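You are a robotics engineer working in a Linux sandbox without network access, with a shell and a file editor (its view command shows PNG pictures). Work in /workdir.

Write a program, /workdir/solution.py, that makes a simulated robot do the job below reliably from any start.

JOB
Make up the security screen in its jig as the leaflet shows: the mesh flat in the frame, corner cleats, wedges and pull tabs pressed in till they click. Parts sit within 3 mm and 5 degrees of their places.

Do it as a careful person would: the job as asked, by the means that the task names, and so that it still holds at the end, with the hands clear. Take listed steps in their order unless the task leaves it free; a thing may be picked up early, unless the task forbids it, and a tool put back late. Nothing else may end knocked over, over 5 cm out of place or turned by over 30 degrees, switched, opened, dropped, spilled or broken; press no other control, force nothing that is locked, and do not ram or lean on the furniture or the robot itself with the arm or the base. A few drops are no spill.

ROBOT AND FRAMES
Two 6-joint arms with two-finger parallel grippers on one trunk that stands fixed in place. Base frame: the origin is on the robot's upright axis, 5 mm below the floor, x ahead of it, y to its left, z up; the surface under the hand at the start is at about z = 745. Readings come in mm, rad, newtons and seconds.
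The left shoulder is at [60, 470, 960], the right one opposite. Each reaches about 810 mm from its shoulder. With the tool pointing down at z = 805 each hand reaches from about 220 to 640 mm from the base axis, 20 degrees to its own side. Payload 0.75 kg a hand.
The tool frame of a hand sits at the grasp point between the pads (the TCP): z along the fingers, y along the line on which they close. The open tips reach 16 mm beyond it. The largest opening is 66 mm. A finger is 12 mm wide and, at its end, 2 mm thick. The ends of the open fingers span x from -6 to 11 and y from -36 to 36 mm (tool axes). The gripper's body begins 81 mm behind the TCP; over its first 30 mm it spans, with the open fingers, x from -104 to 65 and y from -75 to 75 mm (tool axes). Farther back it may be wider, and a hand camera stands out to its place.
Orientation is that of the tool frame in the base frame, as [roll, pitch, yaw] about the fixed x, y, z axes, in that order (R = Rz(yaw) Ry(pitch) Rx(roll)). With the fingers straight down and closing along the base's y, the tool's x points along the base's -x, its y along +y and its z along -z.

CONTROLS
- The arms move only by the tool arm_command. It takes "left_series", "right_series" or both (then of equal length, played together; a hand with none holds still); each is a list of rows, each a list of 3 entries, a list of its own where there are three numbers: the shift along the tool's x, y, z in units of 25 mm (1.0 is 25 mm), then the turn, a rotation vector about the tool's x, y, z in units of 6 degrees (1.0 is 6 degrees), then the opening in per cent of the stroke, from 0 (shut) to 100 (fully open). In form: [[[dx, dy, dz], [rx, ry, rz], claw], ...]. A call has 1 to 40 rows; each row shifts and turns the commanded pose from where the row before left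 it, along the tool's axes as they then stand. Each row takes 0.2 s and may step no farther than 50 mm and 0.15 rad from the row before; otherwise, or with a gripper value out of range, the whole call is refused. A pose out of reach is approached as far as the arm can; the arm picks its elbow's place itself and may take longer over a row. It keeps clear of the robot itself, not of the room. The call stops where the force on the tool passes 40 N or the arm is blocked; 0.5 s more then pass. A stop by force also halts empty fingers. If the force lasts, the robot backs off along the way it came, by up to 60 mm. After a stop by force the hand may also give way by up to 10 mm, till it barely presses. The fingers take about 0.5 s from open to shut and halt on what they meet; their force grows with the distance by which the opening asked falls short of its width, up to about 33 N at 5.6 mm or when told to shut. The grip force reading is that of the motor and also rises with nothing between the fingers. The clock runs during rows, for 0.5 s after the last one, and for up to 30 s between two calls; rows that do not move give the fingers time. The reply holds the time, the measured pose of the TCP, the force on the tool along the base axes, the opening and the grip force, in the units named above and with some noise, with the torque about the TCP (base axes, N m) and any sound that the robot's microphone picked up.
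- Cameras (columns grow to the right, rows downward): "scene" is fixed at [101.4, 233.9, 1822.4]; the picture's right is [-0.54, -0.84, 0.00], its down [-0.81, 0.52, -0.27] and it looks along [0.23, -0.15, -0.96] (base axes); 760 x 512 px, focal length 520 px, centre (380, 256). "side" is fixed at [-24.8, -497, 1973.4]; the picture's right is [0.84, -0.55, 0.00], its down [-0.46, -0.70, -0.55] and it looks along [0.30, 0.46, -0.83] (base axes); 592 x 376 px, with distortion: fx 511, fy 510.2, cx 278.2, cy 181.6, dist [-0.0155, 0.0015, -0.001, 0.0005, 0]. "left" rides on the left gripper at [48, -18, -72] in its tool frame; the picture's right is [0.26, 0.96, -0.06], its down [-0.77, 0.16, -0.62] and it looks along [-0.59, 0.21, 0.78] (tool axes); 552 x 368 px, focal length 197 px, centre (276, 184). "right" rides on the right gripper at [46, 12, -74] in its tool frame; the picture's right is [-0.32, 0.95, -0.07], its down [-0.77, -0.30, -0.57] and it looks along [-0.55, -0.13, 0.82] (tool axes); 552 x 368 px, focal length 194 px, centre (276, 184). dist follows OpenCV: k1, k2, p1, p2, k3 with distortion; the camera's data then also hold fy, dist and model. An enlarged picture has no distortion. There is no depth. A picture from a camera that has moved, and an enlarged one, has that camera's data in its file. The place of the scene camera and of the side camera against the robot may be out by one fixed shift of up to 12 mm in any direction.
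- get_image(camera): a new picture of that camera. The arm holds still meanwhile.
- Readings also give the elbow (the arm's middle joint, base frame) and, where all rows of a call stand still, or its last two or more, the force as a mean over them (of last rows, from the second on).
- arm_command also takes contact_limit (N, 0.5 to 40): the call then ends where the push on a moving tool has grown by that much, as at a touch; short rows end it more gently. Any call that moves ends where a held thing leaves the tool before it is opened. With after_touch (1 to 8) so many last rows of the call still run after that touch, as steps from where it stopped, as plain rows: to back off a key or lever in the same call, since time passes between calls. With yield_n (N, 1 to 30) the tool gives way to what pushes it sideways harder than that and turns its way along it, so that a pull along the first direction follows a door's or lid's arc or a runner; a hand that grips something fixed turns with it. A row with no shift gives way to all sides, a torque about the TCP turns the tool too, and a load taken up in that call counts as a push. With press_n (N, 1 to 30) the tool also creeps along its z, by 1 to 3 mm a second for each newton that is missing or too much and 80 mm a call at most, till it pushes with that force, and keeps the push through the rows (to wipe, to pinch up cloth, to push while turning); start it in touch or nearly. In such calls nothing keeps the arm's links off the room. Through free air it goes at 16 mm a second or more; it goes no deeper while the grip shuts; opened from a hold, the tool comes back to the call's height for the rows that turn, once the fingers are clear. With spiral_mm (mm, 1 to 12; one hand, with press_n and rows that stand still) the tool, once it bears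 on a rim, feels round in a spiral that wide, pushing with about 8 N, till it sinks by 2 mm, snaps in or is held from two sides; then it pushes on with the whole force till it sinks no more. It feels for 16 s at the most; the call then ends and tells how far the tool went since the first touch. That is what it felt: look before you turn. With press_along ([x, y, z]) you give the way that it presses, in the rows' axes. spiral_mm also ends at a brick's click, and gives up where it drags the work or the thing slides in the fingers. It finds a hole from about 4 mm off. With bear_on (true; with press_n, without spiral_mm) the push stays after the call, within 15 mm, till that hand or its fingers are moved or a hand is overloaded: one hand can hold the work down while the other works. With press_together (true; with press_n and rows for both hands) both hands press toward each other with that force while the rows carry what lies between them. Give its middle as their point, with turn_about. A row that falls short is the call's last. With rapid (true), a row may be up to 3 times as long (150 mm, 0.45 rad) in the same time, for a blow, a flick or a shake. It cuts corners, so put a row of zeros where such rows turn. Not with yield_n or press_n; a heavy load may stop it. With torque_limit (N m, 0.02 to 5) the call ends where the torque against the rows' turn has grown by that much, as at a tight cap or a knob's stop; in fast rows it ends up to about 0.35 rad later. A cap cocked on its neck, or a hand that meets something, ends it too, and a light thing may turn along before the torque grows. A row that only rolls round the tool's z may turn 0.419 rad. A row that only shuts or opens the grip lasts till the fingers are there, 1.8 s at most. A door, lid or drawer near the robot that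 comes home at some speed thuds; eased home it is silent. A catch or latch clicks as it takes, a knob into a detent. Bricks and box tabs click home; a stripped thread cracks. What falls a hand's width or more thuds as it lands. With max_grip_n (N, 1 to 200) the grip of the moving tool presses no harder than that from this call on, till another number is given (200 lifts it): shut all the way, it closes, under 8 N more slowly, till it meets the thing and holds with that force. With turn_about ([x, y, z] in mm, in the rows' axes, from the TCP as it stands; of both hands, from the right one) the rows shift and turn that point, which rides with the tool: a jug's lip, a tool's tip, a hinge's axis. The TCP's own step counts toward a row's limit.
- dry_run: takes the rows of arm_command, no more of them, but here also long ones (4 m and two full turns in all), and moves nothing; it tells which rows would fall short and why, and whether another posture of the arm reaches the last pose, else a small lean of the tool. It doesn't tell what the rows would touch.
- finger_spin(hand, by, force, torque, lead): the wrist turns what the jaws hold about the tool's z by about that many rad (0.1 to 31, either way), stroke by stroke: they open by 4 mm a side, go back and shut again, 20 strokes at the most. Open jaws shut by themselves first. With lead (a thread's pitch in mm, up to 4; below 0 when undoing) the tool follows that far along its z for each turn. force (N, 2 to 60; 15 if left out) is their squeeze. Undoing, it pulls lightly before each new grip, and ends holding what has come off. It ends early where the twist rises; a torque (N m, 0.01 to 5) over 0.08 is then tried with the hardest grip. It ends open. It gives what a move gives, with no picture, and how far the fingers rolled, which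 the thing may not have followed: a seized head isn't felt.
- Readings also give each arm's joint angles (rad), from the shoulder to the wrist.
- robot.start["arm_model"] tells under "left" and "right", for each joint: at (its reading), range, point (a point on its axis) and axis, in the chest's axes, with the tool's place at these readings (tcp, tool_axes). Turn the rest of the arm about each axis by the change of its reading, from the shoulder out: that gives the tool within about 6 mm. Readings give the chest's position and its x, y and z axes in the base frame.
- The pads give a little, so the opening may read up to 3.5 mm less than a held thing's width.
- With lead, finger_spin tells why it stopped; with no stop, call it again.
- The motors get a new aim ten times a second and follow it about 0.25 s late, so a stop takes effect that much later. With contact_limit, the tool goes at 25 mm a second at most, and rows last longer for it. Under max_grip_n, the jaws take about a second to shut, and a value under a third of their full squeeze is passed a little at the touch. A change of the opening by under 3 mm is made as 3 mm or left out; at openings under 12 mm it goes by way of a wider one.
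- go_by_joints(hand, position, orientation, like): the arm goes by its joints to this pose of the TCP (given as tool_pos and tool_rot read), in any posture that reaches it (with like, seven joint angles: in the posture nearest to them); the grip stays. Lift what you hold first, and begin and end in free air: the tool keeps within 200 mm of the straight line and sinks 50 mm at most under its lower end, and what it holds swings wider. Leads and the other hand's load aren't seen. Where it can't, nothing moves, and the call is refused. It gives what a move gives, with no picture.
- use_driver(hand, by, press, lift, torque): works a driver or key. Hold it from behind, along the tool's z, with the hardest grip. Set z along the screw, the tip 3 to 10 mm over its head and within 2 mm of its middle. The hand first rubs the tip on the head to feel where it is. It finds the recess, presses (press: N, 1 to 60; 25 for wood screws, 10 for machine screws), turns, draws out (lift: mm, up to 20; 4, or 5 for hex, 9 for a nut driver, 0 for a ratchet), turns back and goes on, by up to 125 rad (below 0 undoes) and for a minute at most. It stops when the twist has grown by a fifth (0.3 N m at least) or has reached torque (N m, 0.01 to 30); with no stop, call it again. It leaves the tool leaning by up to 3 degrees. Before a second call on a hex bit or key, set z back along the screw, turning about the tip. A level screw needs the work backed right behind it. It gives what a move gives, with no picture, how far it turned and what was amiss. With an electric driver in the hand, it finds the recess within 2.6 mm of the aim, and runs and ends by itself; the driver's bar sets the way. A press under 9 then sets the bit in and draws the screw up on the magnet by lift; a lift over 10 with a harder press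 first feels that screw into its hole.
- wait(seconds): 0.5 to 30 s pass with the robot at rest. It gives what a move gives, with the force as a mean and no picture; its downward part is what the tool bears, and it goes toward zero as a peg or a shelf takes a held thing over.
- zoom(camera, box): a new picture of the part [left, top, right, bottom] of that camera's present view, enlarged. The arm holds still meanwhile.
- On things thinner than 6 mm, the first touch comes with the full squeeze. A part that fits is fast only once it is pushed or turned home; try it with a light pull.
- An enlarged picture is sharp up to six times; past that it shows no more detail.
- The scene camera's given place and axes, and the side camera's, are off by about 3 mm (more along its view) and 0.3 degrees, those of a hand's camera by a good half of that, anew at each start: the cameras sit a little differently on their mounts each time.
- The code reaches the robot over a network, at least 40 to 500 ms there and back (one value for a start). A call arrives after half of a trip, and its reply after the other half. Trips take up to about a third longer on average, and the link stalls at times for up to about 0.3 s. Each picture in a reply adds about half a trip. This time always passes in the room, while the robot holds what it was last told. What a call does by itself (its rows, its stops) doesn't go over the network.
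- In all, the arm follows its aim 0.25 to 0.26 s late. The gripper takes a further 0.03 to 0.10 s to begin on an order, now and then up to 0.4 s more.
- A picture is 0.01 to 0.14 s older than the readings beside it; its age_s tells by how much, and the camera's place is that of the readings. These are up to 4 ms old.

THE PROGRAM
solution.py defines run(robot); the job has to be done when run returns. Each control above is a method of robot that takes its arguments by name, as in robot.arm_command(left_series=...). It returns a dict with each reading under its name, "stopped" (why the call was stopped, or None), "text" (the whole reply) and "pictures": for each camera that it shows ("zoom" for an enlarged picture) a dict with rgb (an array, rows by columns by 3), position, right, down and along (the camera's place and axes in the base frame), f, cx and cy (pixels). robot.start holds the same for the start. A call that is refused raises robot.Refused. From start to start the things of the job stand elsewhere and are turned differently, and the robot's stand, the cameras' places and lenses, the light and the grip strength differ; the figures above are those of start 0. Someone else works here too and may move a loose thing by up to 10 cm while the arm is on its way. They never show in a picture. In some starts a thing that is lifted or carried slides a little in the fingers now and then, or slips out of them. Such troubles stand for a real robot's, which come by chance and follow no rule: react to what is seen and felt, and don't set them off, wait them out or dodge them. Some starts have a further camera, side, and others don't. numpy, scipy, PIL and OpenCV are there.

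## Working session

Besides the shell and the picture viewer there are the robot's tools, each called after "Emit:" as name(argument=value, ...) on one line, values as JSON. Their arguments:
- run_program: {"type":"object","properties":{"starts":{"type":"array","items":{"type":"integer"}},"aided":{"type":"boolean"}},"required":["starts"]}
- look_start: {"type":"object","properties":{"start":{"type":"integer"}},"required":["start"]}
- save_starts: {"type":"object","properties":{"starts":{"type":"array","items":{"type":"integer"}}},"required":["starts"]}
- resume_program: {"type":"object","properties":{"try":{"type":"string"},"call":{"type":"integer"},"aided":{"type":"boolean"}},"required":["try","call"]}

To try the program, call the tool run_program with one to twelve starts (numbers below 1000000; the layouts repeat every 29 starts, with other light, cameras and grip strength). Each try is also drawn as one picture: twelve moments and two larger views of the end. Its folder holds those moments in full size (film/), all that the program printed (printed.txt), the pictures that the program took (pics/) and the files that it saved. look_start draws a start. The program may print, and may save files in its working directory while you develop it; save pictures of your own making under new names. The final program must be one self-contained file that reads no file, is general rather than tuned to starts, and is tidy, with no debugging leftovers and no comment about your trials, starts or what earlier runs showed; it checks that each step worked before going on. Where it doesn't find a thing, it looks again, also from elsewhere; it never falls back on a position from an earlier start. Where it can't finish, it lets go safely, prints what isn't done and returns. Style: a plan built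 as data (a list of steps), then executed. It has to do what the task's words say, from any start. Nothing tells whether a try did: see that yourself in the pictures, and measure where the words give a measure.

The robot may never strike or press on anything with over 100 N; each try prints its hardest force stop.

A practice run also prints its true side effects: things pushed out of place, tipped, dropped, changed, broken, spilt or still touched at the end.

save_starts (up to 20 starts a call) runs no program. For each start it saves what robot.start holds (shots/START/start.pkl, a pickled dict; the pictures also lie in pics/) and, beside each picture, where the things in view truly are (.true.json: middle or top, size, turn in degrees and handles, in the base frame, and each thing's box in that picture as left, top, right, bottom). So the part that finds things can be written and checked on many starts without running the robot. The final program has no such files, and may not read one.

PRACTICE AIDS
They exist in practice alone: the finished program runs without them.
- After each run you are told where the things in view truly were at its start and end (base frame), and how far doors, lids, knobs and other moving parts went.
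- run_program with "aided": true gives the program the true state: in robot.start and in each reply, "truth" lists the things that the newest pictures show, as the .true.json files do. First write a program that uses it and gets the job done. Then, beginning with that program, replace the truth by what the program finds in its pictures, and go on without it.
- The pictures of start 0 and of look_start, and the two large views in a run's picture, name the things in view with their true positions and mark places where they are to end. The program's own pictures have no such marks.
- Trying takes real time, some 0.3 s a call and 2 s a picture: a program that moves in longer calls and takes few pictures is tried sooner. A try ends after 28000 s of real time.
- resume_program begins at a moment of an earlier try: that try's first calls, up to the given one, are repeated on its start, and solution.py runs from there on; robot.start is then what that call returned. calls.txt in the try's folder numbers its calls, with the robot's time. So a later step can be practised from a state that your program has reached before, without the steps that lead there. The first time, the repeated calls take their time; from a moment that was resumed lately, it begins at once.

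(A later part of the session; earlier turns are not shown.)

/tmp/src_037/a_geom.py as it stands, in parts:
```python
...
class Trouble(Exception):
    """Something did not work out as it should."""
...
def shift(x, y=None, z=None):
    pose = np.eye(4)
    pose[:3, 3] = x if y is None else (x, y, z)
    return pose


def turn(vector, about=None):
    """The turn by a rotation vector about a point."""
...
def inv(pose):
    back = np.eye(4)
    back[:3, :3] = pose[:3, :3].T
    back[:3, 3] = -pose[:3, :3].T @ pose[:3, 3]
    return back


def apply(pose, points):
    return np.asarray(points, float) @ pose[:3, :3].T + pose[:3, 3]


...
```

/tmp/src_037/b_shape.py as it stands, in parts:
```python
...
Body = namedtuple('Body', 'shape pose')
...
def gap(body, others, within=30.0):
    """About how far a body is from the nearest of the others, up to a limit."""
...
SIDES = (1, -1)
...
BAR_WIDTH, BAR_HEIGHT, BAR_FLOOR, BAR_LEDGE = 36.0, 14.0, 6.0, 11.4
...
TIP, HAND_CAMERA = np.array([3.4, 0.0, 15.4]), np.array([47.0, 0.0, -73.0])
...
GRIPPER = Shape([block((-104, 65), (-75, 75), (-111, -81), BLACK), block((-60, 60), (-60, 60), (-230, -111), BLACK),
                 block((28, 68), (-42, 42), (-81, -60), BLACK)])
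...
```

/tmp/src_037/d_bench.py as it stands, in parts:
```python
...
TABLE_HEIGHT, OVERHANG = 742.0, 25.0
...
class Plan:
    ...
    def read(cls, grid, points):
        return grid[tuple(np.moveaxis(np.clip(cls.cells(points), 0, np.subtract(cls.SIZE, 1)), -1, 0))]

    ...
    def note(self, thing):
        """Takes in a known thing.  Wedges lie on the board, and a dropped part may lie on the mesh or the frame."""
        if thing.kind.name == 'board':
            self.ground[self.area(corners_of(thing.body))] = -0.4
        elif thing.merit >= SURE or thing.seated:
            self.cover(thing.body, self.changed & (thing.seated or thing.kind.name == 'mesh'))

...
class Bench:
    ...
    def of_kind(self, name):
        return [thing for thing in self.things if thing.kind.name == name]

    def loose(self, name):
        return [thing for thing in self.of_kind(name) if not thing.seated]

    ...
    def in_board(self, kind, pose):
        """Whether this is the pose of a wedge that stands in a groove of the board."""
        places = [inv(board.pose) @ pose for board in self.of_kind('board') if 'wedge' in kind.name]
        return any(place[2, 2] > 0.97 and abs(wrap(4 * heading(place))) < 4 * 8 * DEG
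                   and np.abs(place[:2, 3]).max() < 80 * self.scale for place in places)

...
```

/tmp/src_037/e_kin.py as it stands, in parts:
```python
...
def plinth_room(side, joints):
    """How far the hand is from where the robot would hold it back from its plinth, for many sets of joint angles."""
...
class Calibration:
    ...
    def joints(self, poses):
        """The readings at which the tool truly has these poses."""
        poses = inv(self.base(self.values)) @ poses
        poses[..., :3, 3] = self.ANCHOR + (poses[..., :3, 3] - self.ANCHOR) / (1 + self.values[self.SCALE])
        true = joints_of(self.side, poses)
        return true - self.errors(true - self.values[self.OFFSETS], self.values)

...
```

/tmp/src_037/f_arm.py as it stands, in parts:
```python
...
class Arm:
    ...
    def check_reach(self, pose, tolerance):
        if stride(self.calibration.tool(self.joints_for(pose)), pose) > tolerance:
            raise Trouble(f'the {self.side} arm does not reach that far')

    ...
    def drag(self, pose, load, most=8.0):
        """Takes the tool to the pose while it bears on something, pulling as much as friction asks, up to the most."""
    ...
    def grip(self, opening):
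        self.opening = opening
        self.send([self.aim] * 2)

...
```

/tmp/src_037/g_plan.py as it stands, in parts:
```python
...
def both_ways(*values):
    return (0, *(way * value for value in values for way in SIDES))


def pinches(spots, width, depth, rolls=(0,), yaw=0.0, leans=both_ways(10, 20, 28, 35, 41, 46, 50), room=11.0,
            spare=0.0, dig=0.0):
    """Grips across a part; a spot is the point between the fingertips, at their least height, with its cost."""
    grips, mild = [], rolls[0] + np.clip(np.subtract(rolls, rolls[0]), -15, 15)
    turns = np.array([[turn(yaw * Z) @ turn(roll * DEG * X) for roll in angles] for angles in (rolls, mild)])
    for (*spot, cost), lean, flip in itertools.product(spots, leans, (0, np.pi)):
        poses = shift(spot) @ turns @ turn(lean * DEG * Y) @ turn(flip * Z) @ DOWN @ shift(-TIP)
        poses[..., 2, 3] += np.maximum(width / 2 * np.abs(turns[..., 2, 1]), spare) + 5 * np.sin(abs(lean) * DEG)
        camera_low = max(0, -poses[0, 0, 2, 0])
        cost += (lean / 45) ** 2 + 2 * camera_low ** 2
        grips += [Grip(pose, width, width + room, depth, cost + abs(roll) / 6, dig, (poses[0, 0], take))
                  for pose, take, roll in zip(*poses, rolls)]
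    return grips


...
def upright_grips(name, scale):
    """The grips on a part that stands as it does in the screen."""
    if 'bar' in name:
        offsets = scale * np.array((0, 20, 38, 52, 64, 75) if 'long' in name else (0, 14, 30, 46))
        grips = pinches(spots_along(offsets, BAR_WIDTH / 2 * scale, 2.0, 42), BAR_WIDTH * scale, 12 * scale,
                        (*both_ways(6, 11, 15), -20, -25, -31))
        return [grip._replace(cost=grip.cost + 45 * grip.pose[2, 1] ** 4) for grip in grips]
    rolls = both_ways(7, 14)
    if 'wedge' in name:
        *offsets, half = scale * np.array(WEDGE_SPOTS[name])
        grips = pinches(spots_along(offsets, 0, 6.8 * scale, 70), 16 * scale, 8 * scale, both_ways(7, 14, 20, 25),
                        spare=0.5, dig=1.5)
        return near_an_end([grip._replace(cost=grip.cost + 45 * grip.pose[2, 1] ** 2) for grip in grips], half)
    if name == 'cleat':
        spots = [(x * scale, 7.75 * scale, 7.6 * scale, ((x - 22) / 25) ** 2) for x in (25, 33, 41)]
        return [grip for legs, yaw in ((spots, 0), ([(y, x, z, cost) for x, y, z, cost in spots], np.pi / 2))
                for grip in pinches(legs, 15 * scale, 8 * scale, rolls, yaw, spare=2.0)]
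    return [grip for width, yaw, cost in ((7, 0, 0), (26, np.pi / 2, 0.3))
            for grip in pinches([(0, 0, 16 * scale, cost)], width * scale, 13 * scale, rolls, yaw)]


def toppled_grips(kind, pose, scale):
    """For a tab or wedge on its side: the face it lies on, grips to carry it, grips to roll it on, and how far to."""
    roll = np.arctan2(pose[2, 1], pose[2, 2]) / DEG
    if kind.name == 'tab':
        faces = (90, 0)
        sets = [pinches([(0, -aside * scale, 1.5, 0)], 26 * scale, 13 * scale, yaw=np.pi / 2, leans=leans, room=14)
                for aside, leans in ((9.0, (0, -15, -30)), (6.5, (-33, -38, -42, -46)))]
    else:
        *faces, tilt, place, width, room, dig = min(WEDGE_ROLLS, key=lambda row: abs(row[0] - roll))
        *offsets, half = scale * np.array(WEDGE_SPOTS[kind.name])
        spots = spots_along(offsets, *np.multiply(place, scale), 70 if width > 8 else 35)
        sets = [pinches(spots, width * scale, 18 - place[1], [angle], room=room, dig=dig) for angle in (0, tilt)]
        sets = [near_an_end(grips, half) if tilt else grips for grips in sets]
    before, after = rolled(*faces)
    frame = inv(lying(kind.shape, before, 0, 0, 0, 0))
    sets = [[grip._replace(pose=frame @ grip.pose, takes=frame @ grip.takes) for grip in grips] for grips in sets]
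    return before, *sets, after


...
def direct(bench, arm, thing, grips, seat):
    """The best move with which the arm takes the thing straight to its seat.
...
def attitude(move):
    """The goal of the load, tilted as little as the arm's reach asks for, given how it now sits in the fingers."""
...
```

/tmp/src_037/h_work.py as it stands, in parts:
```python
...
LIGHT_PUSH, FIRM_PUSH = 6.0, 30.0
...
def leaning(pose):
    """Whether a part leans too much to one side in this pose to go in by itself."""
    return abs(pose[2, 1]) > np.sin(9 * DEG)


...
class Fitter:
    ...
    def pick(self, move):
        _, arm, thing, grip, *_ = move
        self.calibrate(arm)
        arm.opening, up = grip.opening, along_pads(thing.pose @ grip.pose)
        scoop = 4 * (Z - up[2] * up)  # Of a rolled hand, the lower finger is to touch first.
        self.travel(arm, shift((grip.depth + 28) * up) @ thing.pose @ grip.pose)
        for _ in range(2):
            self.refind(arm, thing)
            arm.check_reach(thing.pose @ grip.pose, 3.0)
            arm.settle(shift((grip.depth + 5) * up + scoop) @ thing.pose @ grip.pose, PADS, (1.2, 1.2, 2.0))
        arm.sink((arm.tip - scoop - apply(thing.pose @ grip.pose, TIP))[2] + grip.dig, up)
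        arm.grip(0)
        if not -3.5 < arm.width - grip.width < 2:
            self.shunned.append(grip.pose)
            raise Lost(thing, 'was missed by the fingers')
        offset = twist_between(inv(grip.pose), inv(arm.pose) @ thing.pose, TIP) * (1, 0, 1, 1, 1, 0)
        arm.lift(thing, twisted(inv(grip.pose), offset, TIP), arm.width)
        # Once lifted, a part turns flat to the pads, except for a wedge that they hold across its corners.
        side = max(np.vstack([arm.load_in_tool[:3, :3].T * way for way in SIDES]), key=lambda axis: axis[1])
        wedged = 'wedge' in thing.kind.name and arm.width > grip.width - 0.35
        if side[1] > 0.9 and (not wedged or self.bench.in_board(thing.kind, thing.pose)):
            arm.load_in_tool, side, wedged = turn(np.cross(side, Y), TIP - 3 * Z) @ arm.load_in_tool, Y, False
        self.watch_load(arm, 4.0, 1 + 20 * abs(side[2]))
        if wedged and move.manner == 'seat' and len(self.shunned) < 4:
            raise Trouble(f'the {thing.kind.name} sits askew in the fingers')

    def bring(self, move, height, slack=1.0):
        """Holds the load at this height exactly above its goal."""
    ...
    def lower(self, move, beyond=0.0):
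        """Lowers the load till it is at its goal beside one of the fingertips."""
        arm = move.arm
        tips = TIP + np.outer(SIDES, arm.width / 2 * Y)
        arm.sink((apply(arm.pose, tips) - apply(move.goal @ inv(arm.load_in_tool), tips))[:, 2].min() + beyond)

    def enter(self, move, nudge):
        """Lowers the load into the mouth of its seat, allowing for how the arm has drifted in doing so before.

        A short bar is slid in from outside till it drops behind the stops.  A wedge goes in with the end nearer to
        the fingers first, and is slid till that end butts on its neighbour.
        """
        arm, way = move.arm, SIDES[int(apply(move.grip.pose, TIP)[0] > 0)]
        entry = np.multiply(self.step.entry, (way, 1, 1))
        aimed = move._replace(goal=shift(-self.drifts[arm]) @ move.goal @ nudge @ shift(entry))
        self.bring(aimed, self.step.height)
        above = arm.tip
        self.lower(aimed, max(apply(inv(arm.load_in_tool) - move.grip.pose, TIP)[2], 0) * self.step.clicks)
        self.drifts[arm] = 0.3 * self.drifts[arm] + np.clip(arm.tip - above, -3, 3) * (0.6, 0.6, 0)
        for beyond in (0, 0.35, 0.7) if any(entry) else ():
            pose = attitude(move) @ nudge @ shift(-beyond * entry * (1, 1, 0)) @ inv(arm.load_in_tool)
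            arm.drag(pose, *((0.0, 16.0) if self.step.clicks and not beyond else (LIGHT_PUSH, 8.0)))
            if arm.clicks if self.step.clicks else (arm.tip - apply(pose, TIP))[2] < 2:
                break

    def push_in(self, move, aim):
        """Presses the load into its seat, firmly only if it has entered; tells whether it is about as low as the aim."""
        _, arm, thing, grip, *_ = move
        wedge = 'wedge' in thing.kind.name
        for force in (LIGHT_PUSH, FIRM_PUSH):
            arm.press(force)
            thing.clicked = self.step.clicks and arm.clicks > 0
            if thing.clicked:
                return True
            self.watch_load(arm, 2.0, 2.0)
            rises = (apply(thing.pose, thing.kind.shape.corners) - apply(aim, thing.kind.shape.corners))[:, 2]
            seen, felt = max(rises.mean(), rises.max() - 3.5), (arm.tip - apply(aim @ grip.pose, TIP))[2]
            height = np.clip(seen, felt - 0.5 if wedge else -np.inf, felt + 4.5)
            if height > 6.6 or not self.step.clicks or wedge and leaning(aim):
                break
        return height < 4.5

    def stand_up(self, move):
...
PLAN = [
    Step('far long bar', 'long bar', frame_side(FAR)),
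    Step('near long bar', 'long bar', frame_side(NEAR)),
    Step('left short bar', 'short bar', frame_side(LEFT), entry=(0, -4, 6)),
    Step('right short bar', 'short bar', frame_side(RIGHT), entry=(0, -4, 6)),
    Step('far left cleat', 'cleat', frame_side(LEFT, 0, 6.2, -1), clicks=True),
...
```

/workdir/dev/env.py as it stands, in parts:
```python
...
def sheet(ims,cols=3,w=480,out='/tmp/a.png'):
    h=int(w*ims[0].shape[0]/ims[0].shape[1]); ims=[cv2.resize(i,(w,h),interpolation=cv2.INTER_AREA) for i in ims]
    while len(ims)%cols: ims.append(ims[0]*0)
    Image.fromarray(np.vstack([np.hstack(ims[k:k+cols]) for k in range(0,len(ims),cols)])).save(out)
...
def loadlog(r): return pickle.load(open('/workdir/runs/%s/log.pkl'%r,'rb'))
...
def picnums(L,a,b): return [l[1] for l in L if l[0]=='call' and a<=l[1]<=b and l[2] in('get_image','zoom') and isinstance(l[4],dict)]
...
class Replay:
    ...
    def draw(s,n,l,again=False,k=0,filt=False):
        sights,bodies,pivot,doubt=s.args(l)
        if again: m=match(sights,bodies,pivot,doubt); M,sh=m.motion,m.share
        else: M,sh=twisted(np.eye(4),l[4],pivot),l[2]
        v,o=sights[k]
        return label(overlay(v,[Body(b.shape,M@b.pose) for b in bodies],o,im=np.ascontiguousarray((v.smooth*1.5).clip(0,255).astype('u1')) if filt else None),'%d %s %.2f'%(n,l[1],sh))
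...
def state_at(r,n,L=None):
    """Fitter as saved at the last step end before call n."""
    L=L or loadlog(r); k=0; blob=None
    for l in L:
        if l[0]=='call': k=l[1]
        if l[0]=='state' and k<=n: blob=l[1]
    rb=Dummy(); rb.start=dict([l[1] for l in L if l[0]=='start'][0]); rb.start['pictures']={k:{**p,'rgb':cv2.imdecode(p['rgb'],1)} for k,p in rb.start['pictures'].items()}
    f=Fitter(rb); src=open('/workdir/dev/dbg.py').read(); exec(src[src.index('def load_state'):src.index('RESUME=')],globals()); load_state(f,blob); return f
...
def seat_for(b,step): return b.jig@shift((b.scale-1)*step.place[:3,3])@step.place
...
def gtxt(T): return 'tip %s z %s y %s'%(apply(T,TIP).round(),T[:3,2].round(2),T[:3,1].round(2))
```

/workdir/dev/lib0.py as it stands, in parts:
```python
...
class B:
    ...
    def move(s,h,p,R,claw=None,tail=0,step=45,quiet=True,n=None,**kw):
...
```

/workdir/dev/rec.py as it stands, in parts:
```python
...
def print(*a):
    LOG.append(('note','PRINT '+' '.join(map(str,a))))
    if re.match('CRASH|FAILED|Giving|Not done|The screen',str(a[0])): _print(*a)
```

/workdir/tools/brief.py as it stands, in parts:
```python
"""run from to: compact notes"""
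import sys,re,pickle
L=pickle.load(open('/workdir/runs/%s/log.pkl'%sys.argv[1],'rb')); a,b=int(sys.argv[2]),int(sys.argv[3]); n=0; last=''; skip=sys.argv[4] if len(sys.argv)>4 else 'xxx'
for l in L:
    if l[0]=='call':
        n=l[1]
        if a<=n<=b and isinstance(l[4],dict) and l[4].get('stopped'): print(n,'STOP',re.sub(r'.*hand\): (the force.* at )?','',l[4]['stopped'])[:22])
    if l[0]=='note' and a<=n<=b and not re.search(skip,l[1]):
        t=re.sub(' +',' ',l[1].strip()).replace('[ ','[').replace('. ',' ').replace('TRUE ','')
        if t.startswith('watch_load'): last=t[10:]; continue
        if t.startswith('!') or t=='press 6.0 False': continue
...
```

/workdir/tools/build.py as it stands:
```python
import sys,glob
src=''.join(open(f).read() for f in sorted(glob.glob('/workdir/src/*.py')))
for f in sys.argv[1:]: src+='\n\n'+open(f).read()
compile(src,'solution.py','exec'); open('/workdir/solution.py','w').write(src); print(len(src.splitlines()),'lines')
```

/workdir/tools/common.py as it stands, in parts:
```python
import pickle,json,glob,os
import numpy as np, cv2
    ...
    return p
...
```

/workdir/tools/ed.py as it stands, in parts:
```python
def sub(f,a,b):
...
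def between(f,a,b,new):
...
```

```bash
cd /workdir && cat > /tmp/e8.py <<'EOF'
exec(open('/workdir/tools/ed.py').read())
between('h_work.py',"    def enter(self, move, nudge):","    def push_in(",'''    def way_in(self, move):
        """The offset at which the load is lowered, and the slides from there, each with its offset, load and pull.

        A short bar is slid in from outside till it drops behind the stops.  A wedge goes in with the end nearer to
        the fingers first, and is slid till that end butts on its neighbour; if it leans, its foot is slid into the groove.
        """
        entry, aim = np.multiply(self.step.entry, (SIDES[int(apply(move.grip.pose, TIP)[0] > 0)], 1, 1)), attitude(move)
        onward = [(-share * entry * (1, 1, 0), LIGHT_PUSH, 8.0) for share in (0, 0.35, 0.7) if any(entry)]
        if 'wedge' not in self.step.kind:
            return entry, onward
        if not leaning(aim):
            return entry, [(np.zeros(3), 0.0, 16.0), *onward[1:]]
        lean = (inv(move.goal) @ aim)[1, 2] * Y
        return entry + 6 * lean, [(4 * lean, 0.0, 5.0), (-11 * lean, LIGHT_PUSH, 8.0)]

    def enter(self, move, nudge):
        """Lowers the load into the mouth of its seat, allowing for how the arm has drifted in doing so before."""
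        arm, (entry, slides) = move.arm, self.way_in(move)
        aimed = move._replace(goal=shift(-self.drifts[arm]) @ move.goal @ nudge @ shift(entry))
        self.bring(aimed, self.step.height)
        above, shallow = arm.tip, max(apply(inv(arm.load_in_tool) - move.grip.pose, TIP)[2], 0)
        self.lower(aimed, shallow * self.step.clicks)
        self.drifts[arm] = 0.3 * self.drifts[arm] + np.clip(arm.tip - above, -3, 3) * (0.6, 0.6, 0)
        for offset, load, pull in slides:
            pose = attitude(move) @ nudge @ shift(offset) @ inv(arm.load_in_tool)
            arm.drag(pose, load, pull)
            if arm.clicks if self.step.clicks else (arm.tip - apply(pose, TIP))[2] < 2:
                break

''')
sub('h_work.py',"        return height < 4.5\n","        return height < 4.5 + 5 * abs(aim[2, 1]) * wedge\n")
EOF
python3 /tmp/e8.py; cat > /tmp/t1.py <<'EOF'
exec(open('/workdir/dev/env.py').read())
R=Replay('037_start251'); print(picnums(R.L,1002,1020))
sheet([R.draw(*R.pick('examine',1003,1009)[0]),*[R.draw(*x) for x in R.pick('refind',1010,1019)[:2]]],3,500)
EOF
python3 /tmp/t1.py; python3 tools/tru.py 037_start251 1000 1012 "long mesh" 371 -80
```

```text
[1008, 1009, 1012, 1014, 1019]
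1001 {'centre': [376.0, -50.0, 762.0], 'yaw': -89.0, 'tilt': 1}
1008 {'centre': [378.0, -49.0, 753.0], 'yaw': -89.0, 'tilt': 0}
1012 {'centre': [384.0, -116.0, 753.0], 'yaw': -89.0, 'tilt': 0}
```

View /tmp/a.png

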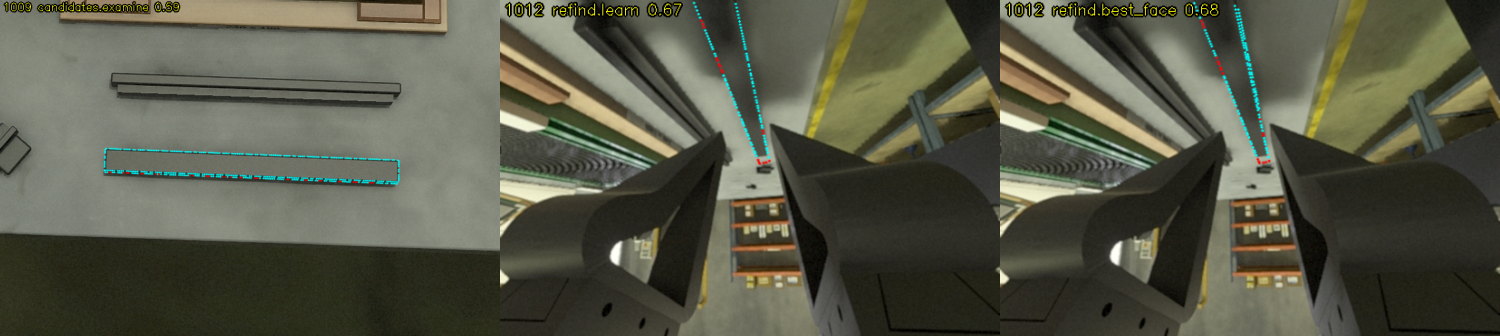

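```bash
cd /workdir && python3 tools/brief.py 037_start289 880 1060 | cut -c1-150; python3 tools/brief.py 037_start285 95 260 | cut -c1-150;  python3 tools/brief.py 037_start288 630 665 | cut -c1-150; python3 tools/brief.py 037_start28 665 700 | cut -c1-150
```

```text
880 touch 1.9
882 press 30.0 True
883 STEP 13 left pull tab
887 survey t1.5[273 -117 749]/90 t1.5[305 149 749]/88
898 PRINT left pull tab: the tab was missed by the fingers
903 survey t1.5[273 -117 749]/90 t1.4[305 149 749]/88
914 pick w 24.9 in hand [0 -0.9 0.7 0.8 0.2 0 ] d[-8 6 -7] tilt 91 vs 93
920 lower [-1.2 -0.6 1.5 -0.2 -0.1 -0.3] d[-8 5 -7] tilt 88 vs 90
922 relay left cost 4.7 at [0 -5.1 23.1] z [0 -90.] to [311.6 -19 748.6]
932 pick w 24.9 in hand [0.4 -0.9 -0.7 1.6 -0.8 0.2] d[-8 4 -7] tilt 103 vs 93
937 lower [0.7 -1.9 -0.1 13.2 0.2 0 ] d[-6 8 -7] tilt 11 vs 13
939 relay left cost 2.7 at [0 -2.4 20.6] z [0 -57.] to [475 143 756.2]
947 pick w 4.8 in hand [1.9 -0.1 0.5 0 -1.3 -0 ] d[-6 6 -6] tilt 3 vs 3
960 lower [-0.6 0.1 3.2 -0 0.3 0.1] d[-6 6 -10] tilt 2 vs 0
966 press 30.0 True
968 seat left cost 0.1 at [0 0 16.7] z [-10 0.] off [-0.8 -0.1 2.3 -0.7 0.6 0.7] click True
968 STEP 14 right pull tab
970 survey t1.5[273 -117 749]/90
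979 pick w 24.9 in hand [0.2 -0.6 -2 -1 -0.7 -0.9] d[-9 3 -7] tilt 90 vs 91
984 lower [-1.7 -0.4 1 -0 -0.1 -0.5] d[-7 3 -7] tilt 89 vs 90
986 relay right cost 5.5 at [0 -5.1 23.1] z [0 -90.] to [308.5 -66.3 748.6]
993 PRINT right pull tab: the tab was missed by the fingers
998 survey t1.4[307 -70 749]/86
1005 STOP 40 N (the readings are
1006 PRINT right pull tab: the tab was missed by the fingers
1023 survey t1.3[307 -70 749]/87
1029 STOP 40 N (the readings are
1029 PRINT right pull tab: the right arm was stopped in row 4 (right hand): the force on the tool passed its limit at 40 N (the readings are from
1034 survey t1.6[307 -71 749]/103
1043 pick w 24.9 in hand [0.4 -4 0.3 1.9 -0.7 0 ] d[-8 4 -7] tilt 103 vs 105
1049 lower [0.6 0.2 0.8 -0.2 -0 -0.1] d[-8 4 -7] tilt 88 vs 90
1051 relay right cost 4.7 at [0 -5.1 23.1] z [0 -90.] to [309.6 -34.2 748.6]
105 survey lb1.7[684 315 749]
108 PRINT near long bar: the left arm does not reach that far
128 survey lb1.7[676 237 749]
131 inspect [-224.7 272.4 -12.7 0.6 -0.1 -13.9]
137 touch 2.1
146 haul left cost 8.3 at [2 20.8 16.3] z [17 30.] to [674.6 329.2 747.6]
152 PRINT near long bar: the long bar was missed by the fingers
170 survey lb1.7[682 325 749]
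177 PRINT near long bar: the long bar was missed by the fingers
196 survey lb1.6[686 325 749]
199 inspect [-312.1 286.5 -12.4 0.7 -0.1 -13.8]
205 touch 1.7
214 haul left cost 6.1 at [2.2 21.1 15.8] z [14 24.] to [636.4 405.7 747.8]
216 PRINT near long bar: the left arm does not reach that far
240 survey lb1.7[648 395 749]
250 pick w 34.3 in hand [0.9 0.2 0.2 1.8 -0.5 -0.4] d[-5 10 1] tilt 1 vs 1
257 lower [-0.7 0.1 1.7 -0.5 0.1 0.1] d[-3 7 0] tilt 1 vs 0
630 press 30.0 True
631 STEP 12 left short wedge
633 survey sw1.5[349 -388 750]
643 PRINT left short wedge: the short wedge was missed by the fingers
644 STOP 48 N (the readings are
649 survey sw1.6[352 -388 750]
658 pick w 15.0 in hand [-0.2 -0.5 -3.5 0.4 -0.9 -0.3] d[6 -2 9] tilt 0 vs 0
663 lower [-0.3 -0.8 -0.6 -1.8 -2 0.4] d[6 -2 6] tilt 0 vs 3
665 relay right cost 2.4 at [-12.1 0 8.2] z [-10 0.] to [309.2 9.9 749.5]
668 survey sw1.9[271 -322 758]
677 PRINT left short wedge: the short wedge was missed by the fingers
684 survey sw1.8[272 -323 758]
693 pick w 14.8 in hand [-0.8 0.2 -1.2 0.6 0.4 0.3] d[-4 -1 -7] tilt 0 vs 2
698 lower [0.7 -1.4 -0.2 -0.1 -0.2 -0.2] d[-4 1 -7] tilt 1 vs 0
700 relay right cost 2.8 at [24.7 0 7.2] z [0 0.] to [308.5 9.6 749.4]
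```

```bash
cd /workdir && python3 tools/show.py 037_start288 634 646 c | cut -c1-120; python3 tools/show.py 037_start28 672 678 c | cut -c1-120; python3 tools/show.py 037_start289 893 899 c | cut -c1-120; python3 tools/show.py 037_start289 990 994 c | cut -c1-120; python3 tools/show.py 037_start289 1002 1007 c | cut -c1-120; python3 tools/show.py 037_start289 1025 1030 c | cut -c1-120; cat > /tmp/t1.py <<'EOF'
exec(open('/workdir/dev/env.py').read())
ims=[]
for r,a,b in(('288',634,643),('28',669,677),('289',888,898),('289',987,993),('289',999,1006),('289',1024,1029)):
    R=Replay('037_start'+r); P=R.pick('refind.learn',a,b); ims.append(R.draw(*P[-1]))
sheet(ims,3,480)
EOF
python3 /tmp/t1.py
```

```text
635 arrive.arrive.follow r 17 958.0 [362.7, -379.5, 810.6] F [1.5, 0.0, 2.4] w 27.0
637 arrive.arrive.follow r 4 960.3 [356.7, -375.9, 787.7] F [0.5, -0.4, 3.0] w 27.0
638 arrive.arrive.follow r 4 961.8 [355.9, -377.3, 784.9] F [0.8, -0.1, 1.8] w 27.0
639 arrive.arrive.follow r 4 963.2 [354.8, -378.7, 784.5] F [1.1, 0.2, 2.0] w 27.0
641 arrive.arrive.follow r 5 965.9 [354.6, -379.4, 788.2] F [0.9, -1.2, 2.9] w 27.0
642 glide.glide.follow r 3 967.0 [354.3, -379.2, 777.5] F [-6.6, -3.2, 26.7] w 27.0
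643 new.pick.grip r 2 972.8 [354.2, -378.8, 777.7] F [-6.4, -2.4, 29.2] w 21.6
644 arm_command stopped in row 1 (right hand): the force on the tool passed its limit at 48 N (the readings are from aft
644 free_hands.release.follow r 2 973.6 [353.2, -378.2, 778.1] F [-1.1, 1.5, 5.2] w 29.1
645 glide.glide.follow r 4 974.9 [351.6, -378.1, 811.4] F [-0.7, -0.4, -4.0] w 30.0
672 arrive.arrive.follow r 4 980.5 [270.8, -328.0, 781.8] F [2.0, 0.4, 3.5] w 26.9
674 arrive.arrive.follow r 4 982.1 [269.0, -328.3, 780.1] F [1.5, -0.3, 3.5] w 26.9
675 glide.glide.follow r 3 983.3 [268.3, -329.5, 766.3] F [-1.7, -2.1, 7.4] w 26.8
676 new.pick.sink r 1 984.0 [268.3, -329.5, 766.2] F [-1.6, -2.2, 11.5] w 26.8
677 new.pick.grip r 2 989.8 [267.5, -329.2, 766.4] F [-1.4, -0.1, 14.6] w 21.2
678 free_hands.release.follow r 2 990.8 [267.0, -328.8, 766.2] F [-1.0, -0.6, 4.6] w 29.1
894 arrive.arrive.follow l 5 1381.4 [291.9, 153.3, 764.6] F [-1.6, 0.0, 0.6] w 39.9
895 glide.glide.follow l 3 1382.6 [292.3, 154.2, 749.1] F [-1.2, 0.6, 4.1] w 39.9
896 new.pick.sink l 1 1383.4 [292.3, 154.2, 749.1] F [-3.3, 1.8, 7.7] w 39.9
897 new.pick.sink l 1 1384.2 [292.4, 154.2, 749.1] F [-3.0, 3.2, 9.9] w 39.6
898 new.pick.grip l 2 1385.5 [292.7, 153.1, 748.9] F [-2.9, 3.3, 13.7] w 29.4
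899 free_hands.release.follow l 2 1386.5 [292.5, 154.9, 749.1] F [-2.7, 1.3, 5.5] w 36.9
991 arrive.arrive.follow r 6 1552.8 [301.9, -74.1, 767.2] F [0.9, 0.4, 2.1] w 39.9
992 glide.glide.follow r 4 1554.2 [301.3, -73.0, 749.6] F [1.3, 2.2, 2.0] w 39.9
993 new.pick.grip r 2 1555.4 [301.2, -72.9, 749.2] F [0.7, 1.0, 2.5] w 29.1
994 free_hands.release.follow r 2 1556.5 [301.2, -73.0, 748.9] F [-1.4, -2.3, 3.8] w 37.2
1002 arrive.arrive.follow r 7 1579.5 [297.6, -85.7, 762.0] F [-3.0, -3.9, 3.3] w 40.2
1004 arrive.arrive.follow r 3 1581.0 [298.6, -85.9, 761.5] F [-3.0, -3.4, 4.7] w 40.2
1005 arm_command stopped in row 4 (right hand): the force on the tool passed its limit at 40 N (the readings are from af
1005 glide.glide.follow r 4 1582.8 [300.4, -84.9, 753.8] F [-1.5, -0.2, 3.2] w 40.2
1006 new.pick.grip r 2 1584.0 [300.6, -84.8, 754.0] F [0.4, -0.8, 2.0] w 0.0
1007 free_hands.release.follow r 2 1585.5 [300.8, -84.5, 754.3] F [-3.7, -6.5, 10.5] w 8.1
1025 arrive.arrive.follow r 28 1620.7 [297.3, -84.1, 788.0] F [1.8, 1.0, 2.7] w 39.9
1027 arrive.arrive.follow r 6 1622.9 [296.5, -85.9, 761.4] F [-2.7, -3.0, 3.5] w 39.9
1029 arm_command stopped in row 4 (right hand): the force on the tool passed its limit at 40 N (the readings are from af
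1029 arrive.arrive.follow r 4 1625.0 [300.3, -86.8, 763.6] F [-0.5, 0.7, 3.1] w 39.9
1030 free_hands.release.follow r 2 1626.0 [301.8, -86.3, 764.4] F [-0.8, -4.1, 9.9] w 48.0
```

View /tmp/a.png

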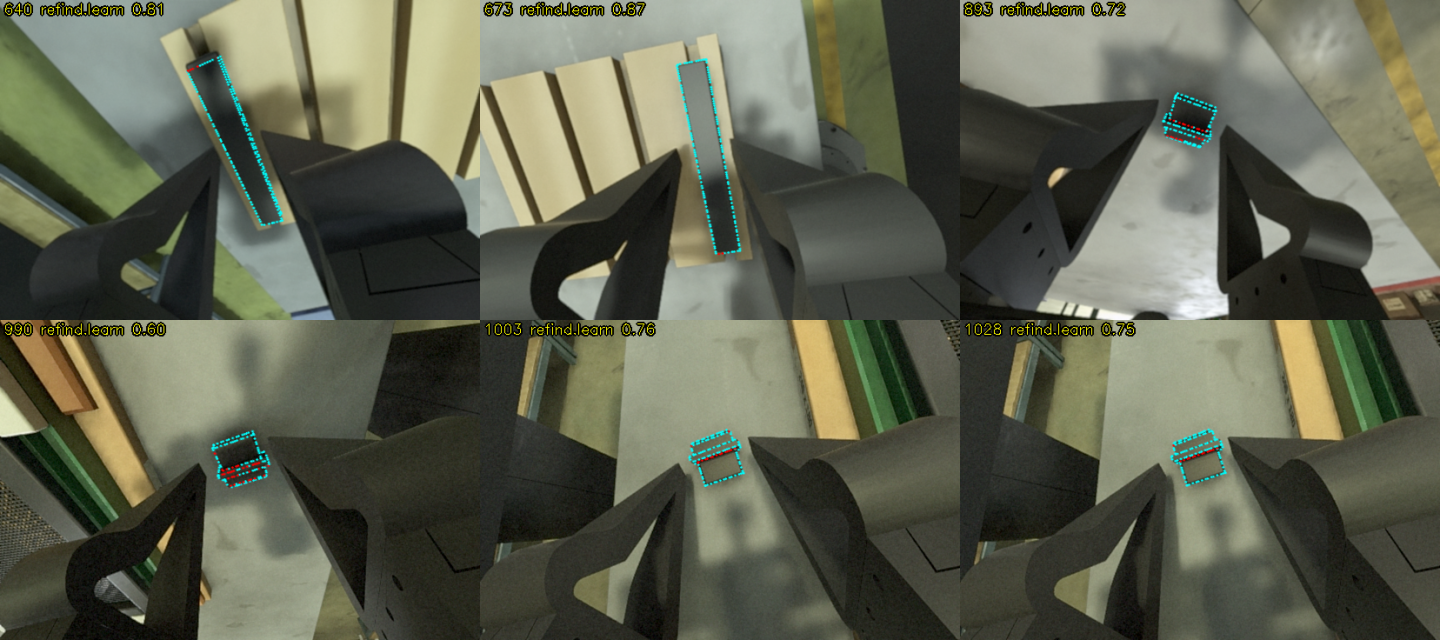

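```bash
cd /workdir && cat > /tmp/t1.py <<'EOF'
exec(open('/workdir/dev/env.py').read())
L=loadlog('037_start289'); f=state_at('037_start289',1000,L); a=f.arms[1]
for l in L:
    if l[0]=='call' and l[1] in(1004,1005,1029):
        print(l[1],l[4]['stopped'],l[4]['right_joint angles'],l[4]['right_elbow'])
        a.note(l[4]); print(gtxt(a.pose),'x',a.pose[:3,0],'gripper low',apply(a.pose,GRIPPER.corners)[:,2].min(), 'plinth',plinth_room('right',a.joints[None]))
        C=apply(a.pose,GRIPPER.corners); print(C[np.argsort(C[:,2])[:2]], [(k,round(gap(Body(GRIPPER,a.pose),[b],80),1)) for k,b in [*f.bench.fixtures.items(),*[(t.kind.name,t.body) for t in f.bench.of_kind('board')]]])
print(f.bench.of_kind('board')[0].middle, f.bench.fixtures['rest'].pose[:3,3])
EOF
python3 /tmp/t1.py
```

```text
1004 None [0.735, 0.641, 0.0, 2.1, 1.836, 0.705, 0.468] [228.0, -317.9, 1165.0]
tip [309. -76. 765.] z [-0.06  0.77 -0.63] y [0.99 0.12 0.04] x [-0.11  0.62  0.77] gripper low 739.6346422694797 plinth [48.57]
[[ 252.05 -226.65  739.63]
 [ 400.9  -209.32  746.18]] [('trunk 0', np.int64(73)), ('trunk 1', 80), ('trunk 2', 80), ('jig', np.int64(10)), ('leaflet', 80), ('rest', 80), ('board', np.int64(1))]
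1005 stopped in row 4 (right hand): the force on the tool passed its limit at 40 N (the readings are from after the stop); the commanded pose is now the measured one [0.735, 0.668, 0.0, 2.093, 1.874, 0.71, 0.44] [232.2, -313.9, 1159.1]
tip [311. -76. 758.] z [-0.05  0.78 -0.63] y [0.99 0.1  0.04] x [-0.09  0.62  0.78] gripper low 731.6398594083522 plinth [49.65]
[[ 251.73 -224.77  731.64]
 [ 400.85 -209.61  737.58]] [('trunk 0', np.int64(74)), ('trunk 1', 80), ('trunk 2', 80), ('jig', np.int64(7)), ('leaflet', 80), ('rest', 80), ('board', np.int64(2))]
1029 stopped in row 4 (right hand): the force on the tool passed its limit at 40 N (the readings are from after the stop); the commanded pose is now the measured one [0.712, 0.665, 0.0, 2.115, 1.915, 0.789, 0.372] [235.9, -318.2, 1158.9]
tip [311. -77. 768.] z [-0.06  0.82 -0.57] y [0.99 0.1  0.05] x [-0.1   0.56  0.82] gripper low 731.3766661320615 plinth [49.83]
[[ 252.79 -224.39  731.38]
 [ 401.8  -208.94  739.1 ]] [('trunk 0', np.int64(75)), ('trunk 1', 80), ('trunk 2', 80), ('jig', np.int64(9)), ('leaflet', 80), ('rest', 80), ('board', np.int64(2))]
[ 297.94 -328.13  749.88] [ 532.28 -383.37  742.  ]
```

```bash
cd /workdir && cat > /tmp/e9.py <<'EOF'
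exec(open('/workdir/tools/ed.py').read())
sub('h_work.py',"""            arm.check_reach(thing.pose @ grip.pose, 3.0)
""","""            arm.check_reach(thing.pose @ grip.pose, 3.0)
            if apply(thing.pose @ grip.pose, GRIPPER.corners)[:, 2].min() < TABLE_HEIGHT:
                raise Trouble(f'the {thing.kind.name} is tilted too far for this grip')
""")
sub('g_plan.py',"((9.0, (0, -15, -30)), (6.5,","((10.5, (0, -15, -30)), (6.5,")
sub('d_bench.py',"< 80 * self.scale for place","< 86 * self.scale for place")
EOF
python3 /tmp/e9.py; for x in "285 149 153" "285 174 178" "289 116 120" "289 130 134" "28 101 105"; do set -- $x; python3 tools/show.py 037_start$1 $2 $3 c | cut -c1-110; done; python3 tools/brief.py 037_start289 105 200 | cut -c1-150;  python3 tools/brief.py 037_start28 90 140 | cut -c1-150; cat > /tmp/t1.py <<'EOF'
exec(open('/workdir/dev/env.py').read())
ims=[]
for r,a,b in(('285',147,152),('289',110,119),('28',95,104)):
    R=Replay('037_start'+r); P=R.pick('refind.learn',a,b); ims.append(R.draw(*P[-1]))
sheet(ims,3,480)
EOF
python3 /tmp/t1.py
```

```text
149 arrive.arrive.follow l 6 289.9 [669.5, 346.2, 780.3] F [1.5, -0.4, 3.2] w 45.8
151 glide.glide.follow l 3 291.8 [673.3, 347.1, 763.7] F [-15.3, 1.6, 5.6] w 46.0
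152 new.pick.grip l 2 293.1 [675.5, 346.5, 765.3] F [-8.2, 1.2, 5.9] w 28.6
153 free_hands.release.follow l 2 294.3 [675.1, 346.7, 763.6] F [-12.9, 1.2, 2.9] w 36.7
174 arrive.arrive.follow l 5 330.2 [671.3, 336.3, 778.8] F [0.5, -0.2, 2.4] w 45.5
176 glide.glide.follow l 3 331.9 [674.3, 335.7, 762.3] F [-13.4, 2.1, 5.2] w 46.0
177 new.pick.grip l 2 333.8 [676.1, 335.6, 763.5] F [-9.8, 1.8, 4.2] w 28.9
178 free_hands.release.follow l 2 334.9 [676.3, 335.7, 761.9] F [-9.6, 1.9, 2.0] w 36.9
117 arrive.arrive.follow l 6 224.9 [662.0, 295.6, 773.1] F [-2.3, -0.5, 1.5] w 46.5
118 glide.glide.follow l 4 226.3 [665.3, 296.1, 756.6] F [-11.1, 3.5, 3.7] w 46.5
119 new.pick.grip l 2 227.6 [667.4, 295.4, 759.1] F [-0.8, 0.2, 2.2] w 29.7
120 free_hands.release.follow l 2 228.6 [667.8, 295.4, 758.3] F [-1.5, -0.1, 1.0] w 37.8
131 arrive.arrive.follow l 6 252.8 [658.0, 282.9, 771.8] F [2.8, -2.3, 1.4] w 46.8
132 glide.glide.follow l 3 254.0 [659.7, 282.9, 756.5] F [-16.2, 5.1, 8.1] w 47.4
133 new.pick.grip l 2 255.2 [662.6, 282.0, 758.5] F [-3.6, 0.6, 5.7] w 30.0
134 free_hands.release.follow l 2 256.3 [662.7, 281.7, 756.7] F [-9.6, 1.3, 3.1] w 38.1
101 arrive.arrive.follow l 5 188.7 [661.9, 296.7, 775.0] F [2.1, -1.2, 2.1] w 46.4
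103 glide.glide.follow l 4 190.4 [665.6, 296.8, 757.0] F [-14.1, 4.0, 4.5] w 46.5
104 new.pick.grip l 2 191.6 [668.1, 296.1, 759.0] F [-7.8, 2.1, 4.2] w 29.8
105 free_hands.release.follow l 2 192.5 [667.9, 296.3, 758.1] F [-10.0, 2.3, 2.3] w 37.8
111 survey lb1.9[666 272 749]
119 PRINT near long bar: the long bar was missed by the fingers
124 survey lb1.8[670 270 749]
133 PRINT near long bar: the long bar was missed by the fingers
138 survey lb1.7[673 269 749]
141 inspect [-336.4 241.5 -13.3 0.9 -0.5 -23.3]
149 touch 2.3
156 haul left cost 5.2 at [-3.4 20.7 16.2] z [-21 18.] to [620.8 298.7 747.6]
159 PRINT near long bar: the left arm does not reach that far
165 survey lb1.8[623 299 749]
177 pick w 35.7 in hand [1.1 0.1 0.3 2 -0.2 -0.4] d[-6 8 -7] tilt 1 vs 1
195 lower [-1.2 -0.2 -0 -0.1 0 -0 ] d[-6 4 -7] tilt 0 vs 0
97 survey lb1.4[661 274 749]
104 PRINT near long bar: the long bar was missed by the fingers
109 survey lb1.3[664 272 749]
120 pick w 36.1 in hand [0.1 0.3 -0.1 8.4 -0 0 ] d[-1 5 -6] tilt 0 vs 6
139 lower [-1 0.1 0.8 -0.1 0.1 0.3] d[-3 1 -7] tilt 1 vs 0
```

View /tmp/a.png

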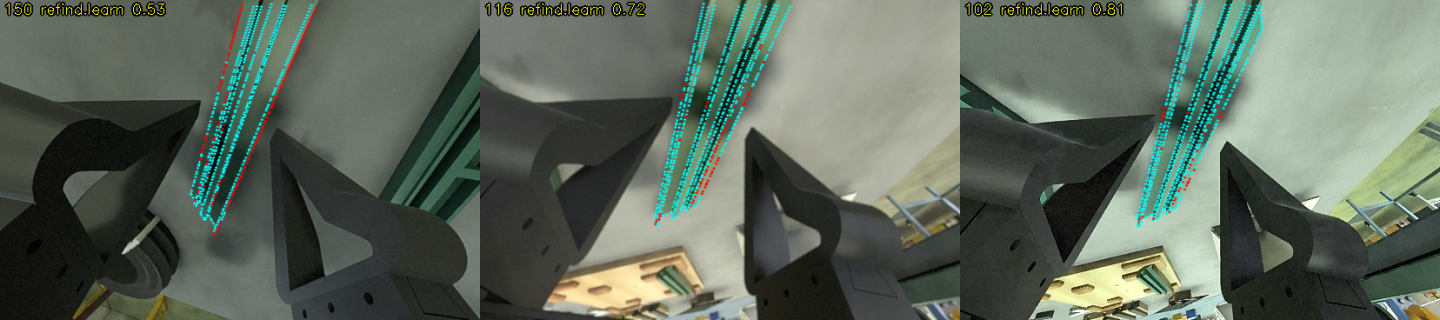

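```bash
cd /workdir && cat > /tmp/e10.py <<'EOF'
exec(open('/workdir/tools/ed.py').read())
sub('g_plan.py',"""            spare=0.0, dig=0.0):""","""            spare=0.0, dig=0.0, most_roll=15):""")
sub('g_plan.py',"""np.clip(np.subtract(rolls, rolls[0]), -15, 15)""","""np.clip(np.subtract(rolls, rolls[0]), -15, most_roll)""")
sub('g_plan.py',"""BAR_WIDTH / 2 * scale, 2.0, 42), BAR_WIDTH * scale, 12 * scale,
                        (*both_ways(6, 11, 15), -20, -25, -31))""","""BAR_WIDTH / 2 * scale, 1.2, 42), BAR_WIDTH * scale, 12 * scale,
                        (*both_ways(6, 11, 15), -20, -25, -31), spare=0.8, most_roll=11)""")
EOF
python3 /tmp/e10.py; python3 tools/brief.py 037_start280 0 300 | cut -c1-150; python3 tools/brief.py 037_start286 825 976 | cut -c1-150; python3 tools/show.py 037_start280 64 70 c | cut -c1-110
```

```text
0 STEP 0 far long bar
43 survey lb1.9[508 415 749] lb1.8[587 250 749]
64 pick w 33.5 in hand [-2.7 -0.1 -0.2 -0.2 0.7 0.2] d[5 9 4] tilt 0 vs 0
68 PRINT far long bar: the left arm did not get where it was sent
107 survey lb1.8[587 250 749] lb1.4[449 156 749]
127 pick w 35.2 in hand [-0.7 -1.1 -2.8 -15.8 -1.8 0.9] d[6 6 14] tilt 1 vs 17
145 lower [-1.4 5.9 4.9 -27.3 0.4 -0 ] d[4 9 12] tilt 9 vs 28
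156 review True [2 6.4 2.1 12.7 -0.5 0.6] d[7 7 6] tilt 14 vs 13
156 seat right cost 9.4 at [-35.9 17 9.3] z [35 -12.] off [2 6.4 2.1 12.7 -0.5 0.6] click False
162 touch -0.9
172 press 12.0 False
174 review True [0.3 3.4 3.2 12.4 -0.1 -2 ] d[8 8 5] tilt 13 vs 12
180 touch 0.2
181 STOP 40 N (the readings are
184 press 12.0 False
186 review True [-0.4 -0.1 0.1 0 -0 -0.2] d[8 9 4] tilt 0 vs 0
186 STEP 1 near long bar
214 survey lb1.8[587 250 749]
223 pick w 34.2 in hand [-6.3 -0.1 -12.8 -1.3 11.6 -1.1] d[5 6 -6] tilt 0 vs 12
224 STOP the held thing left th
224 PRINT near long bar: the long bar slipped out of the fingers
242 survey lb1.8[583 255 749]
252 pick w 33.5 in hand [-0.4 0.4 -0.3 1.5 -0.1 -0.1] d[6 9 5] tilt 0 vs 0
259 lower [1.2 -0.4 0.8 -0 -0.3 0 ] d[9 8 4] tilt 0 vs 0
265 review True [1 -0.2 0.5 -0.4 -0 -0 ] d[9 8 4] tilt 0 vs 0
265 seat left cost 2.6 at [-35.9 17 4.9] z [35 0.] off [1 -0.2 0.5 -0.4 -0 -0 ] click False
265 STEP 2 left short bar
291 survey sb1.9[724 254 749] sb1.6[462 172 749]
826 relay left cost 5.5 at [0 -1.9 20.2] z [0 -52.] to [373.2 -19.4 767.5]
834 PRINT right pull tab: the tab is not where it was
839 survey t1.6[344 -24 748]/90
904 PRINT right pull tab: the right arm does not come to rest where it should
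909 survey t1.6[343 -25 748]/110
920 pick w 24.4 in hand [0.1 -2.1 -1.3 -0.6 -0.5 -0.6] d[7 19 3] tilt 90 vs 93
925 lower [-1.6 -1 1.8 -0.3 -0.1 -0.5] d[9 18 3] tilt 87 vs 90
927 relay right cost 4.6 at [0 -5 22.6] z [0 -90.] to [308.4 -21.8 748.5]
935 pick w 24.4 in hand [-0.5 -1.3 -0.4 0.1 0.8 -0.4] d[9 19 0] tilt 90 vs 91
940 lower [1.1 -0.9 -0.8 0.1 -0.1 0.2] d[9 18 2] tilt 0 vs 0
942 relay right cost 2.9 at [0 -1.9 20.2] z [0 -52.] to [534.3 -198.8 755.9]
953 pick w 4.6 in hand [1.1 -0.2 0.3 0.1 0.4 0.1] d[9 18 1] tilt 1 vs 1
965 lower [-0.9 -0.7 2.6 0.3 0.4 -0.1] d[9 19 0] tilt 1 vs 0
971 press 30.0 True
973 seat right cost 0.1 at [0 0 16.4] z [-10 0.] off [-0.8 -1 1.5 0.1 0.3 -0 ] click True
976 PRINT The screen is made up.
65 arrive.arrive.follow l 21 107.3 [450.3, 168.9, 787.0] F [0.7, -1.0, 2.2] w 33.5
67 arrive.arrive.follow l 5 109.3 [450.9, 163.9, 776.4] F [-1.1, -1.9, 9.3] w 33.5
68 arrive.arrive.follow l 5 110.8 [452.4, 164.1, 775.9] F [-1.0, -2.3, 14.8] w 33.5
69 glide.glide.follow l 4 112.2 [451.2, 168.2, 792.5] F [0.2, -1.1, -5.2] w 33.5
```

```bash
cd /workdir && python3 tools/build.py && python3 tools/lint.py; (timeout 500 python3 dev/rehearse.py 1 24 7 > /tmp/o1 2>&1 & timeout 500 python3 dev/rehearse.py 2 18 19 > /tmp/o2 2>&1; wait; cut -c1-600 /tmp/o1 /tmp/o2 | tail -12); cat > /tmp/t1.py <<'EOF'
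exec(open('/workdir/dev/env.py').read())
f=state_at('037_start251',589); b=f.bench
for k in (9,10,13):
    s=f.step=PLAN[k]; th=b.loose(s.kind)[0]; th.pose=shift(450,-200,742)@turn(1.5*Z); m=direct(b,f.arms[1],th,upright_grips(s.kind,b.scale),seat_for(b,s))
    if m: m.arm.load_in_tool=inv(m.grip.pose); print(f.way_in(m), m.goal[:3,1], attitude(m)[:3,2])
EOF
python3 /tmp/t1.py; python3 tools/build.py dev/dbg.py dev/rec.py
```

```text
2417 lines
24 1 cleat->[333. 391.] 3:rese 8:sp1 12:rese 13:rese 14:rerese
7 1 cleat->[373. 382.] 0:re10se/16 1:hase 3:rese 5:rese 6:rese 8:sp0 11:- 12:- 13:rese 14:rerese
18 2 long bar->[747. 361.] 0:se/20 1:hase 3:rese 5:rese 8:sp0 9:se11/20 12:rese 13:rese 14:rerese
19 2 tab->[408. 216.] 0:re12se8/24 3:ha7harese 8:sp0 9:se11/20 10:- 12:- 13:rese 14:rese
(array([4.5 , 2.44, 4.  ]), [(array([0.  , 1.63, 0.  ]), 0.0, 5.0), (array([-0.  , -4.47, -0.  ]), 6.0, 8.0)]) [-1.   -0.01 -0.  ] [-0.41 -0.    0.91]
(array([4.5, 0. , 4. ]), [(array([0., 0., 0.]), 0.0, 16.0), (array([-1.57, -0.  , -0.  ]), 6.0, 8.0), (array([-3.15, -0.  , -0.  ]), 6.0, 8.0)]) [1.   0.01 0.  ] [-0.  0.  1.]
2539 lines
```

Emit:
run_program(starts=[309,308,291,292,293,295,296,298,299,302,303,304], aided=true)

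```text
start 309: the simulator could not run this start; take another

start 308: the simulator could not run this start; take another

start 291: the simulator could not run this start; take another

start 292: the simulator could not run this start; take another

start 293: the simulator could not run this start; take another

start 295: the simulator could not run this start; take another

start 296: the simulator could not run this start; take another

start 298: the simulator could not run this start; take another

start 299: the simulator could not run this start; take another

start 302: the simulator could not run this start; take another

start 303: the simulator could not run this start; take another

start 304: the simulator could not run this start; take another
```

```bash
cd /workdir; ls -d runs/03[7-9]* | tr '\n' ' '; ls -la runs/038_start309 2>/dev/null; df -h /workdir /tmp | cat; free -m; du -sh runs; python3 -c "import ast;ast.parse(open('solution.py').read());print('parses')"; ps aux --sort=-%cpu | head -5 | cut -c1-160
```

```text
runs/037_start251 runs/037_start261 runs/037_start265 runs/037_start268 runs/037_start272 runs/037_start279 runs/037_start28 runs/037_start280 runs/037_start285 runs/037_start286 runs/037_start288 runs/037_start289 Filesystem      Size  Used Avail Use% Mounted on
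/dev/vda        252G   29G   53G  36% /
/dev/vda        252G   29G   53G  36% /
               total        used        free      shared  buff/cache   available
Mem:            3984         390        2987          13         881        3593
Swap:              0           0           0
27G	runs
parses
USER       PID %CPU %MEM    VSZ   RSS TTY      STAT START   TIME COMMAND
root         1  0.4  0.4  70512 16788 ?        S<Ll Jan04   7:53 /process_api --firecracker-init --addr 0.0.0.0:2024 --max-ws-buffer-size 32768 --block-local-co
root     15903  0.3  0.0      0     0 ?        I    13:43   1:09 [kdamond.0]
root        51  0.0  0.0      0     0 ?        S    Jan04   0:43 [kswapd0]
```

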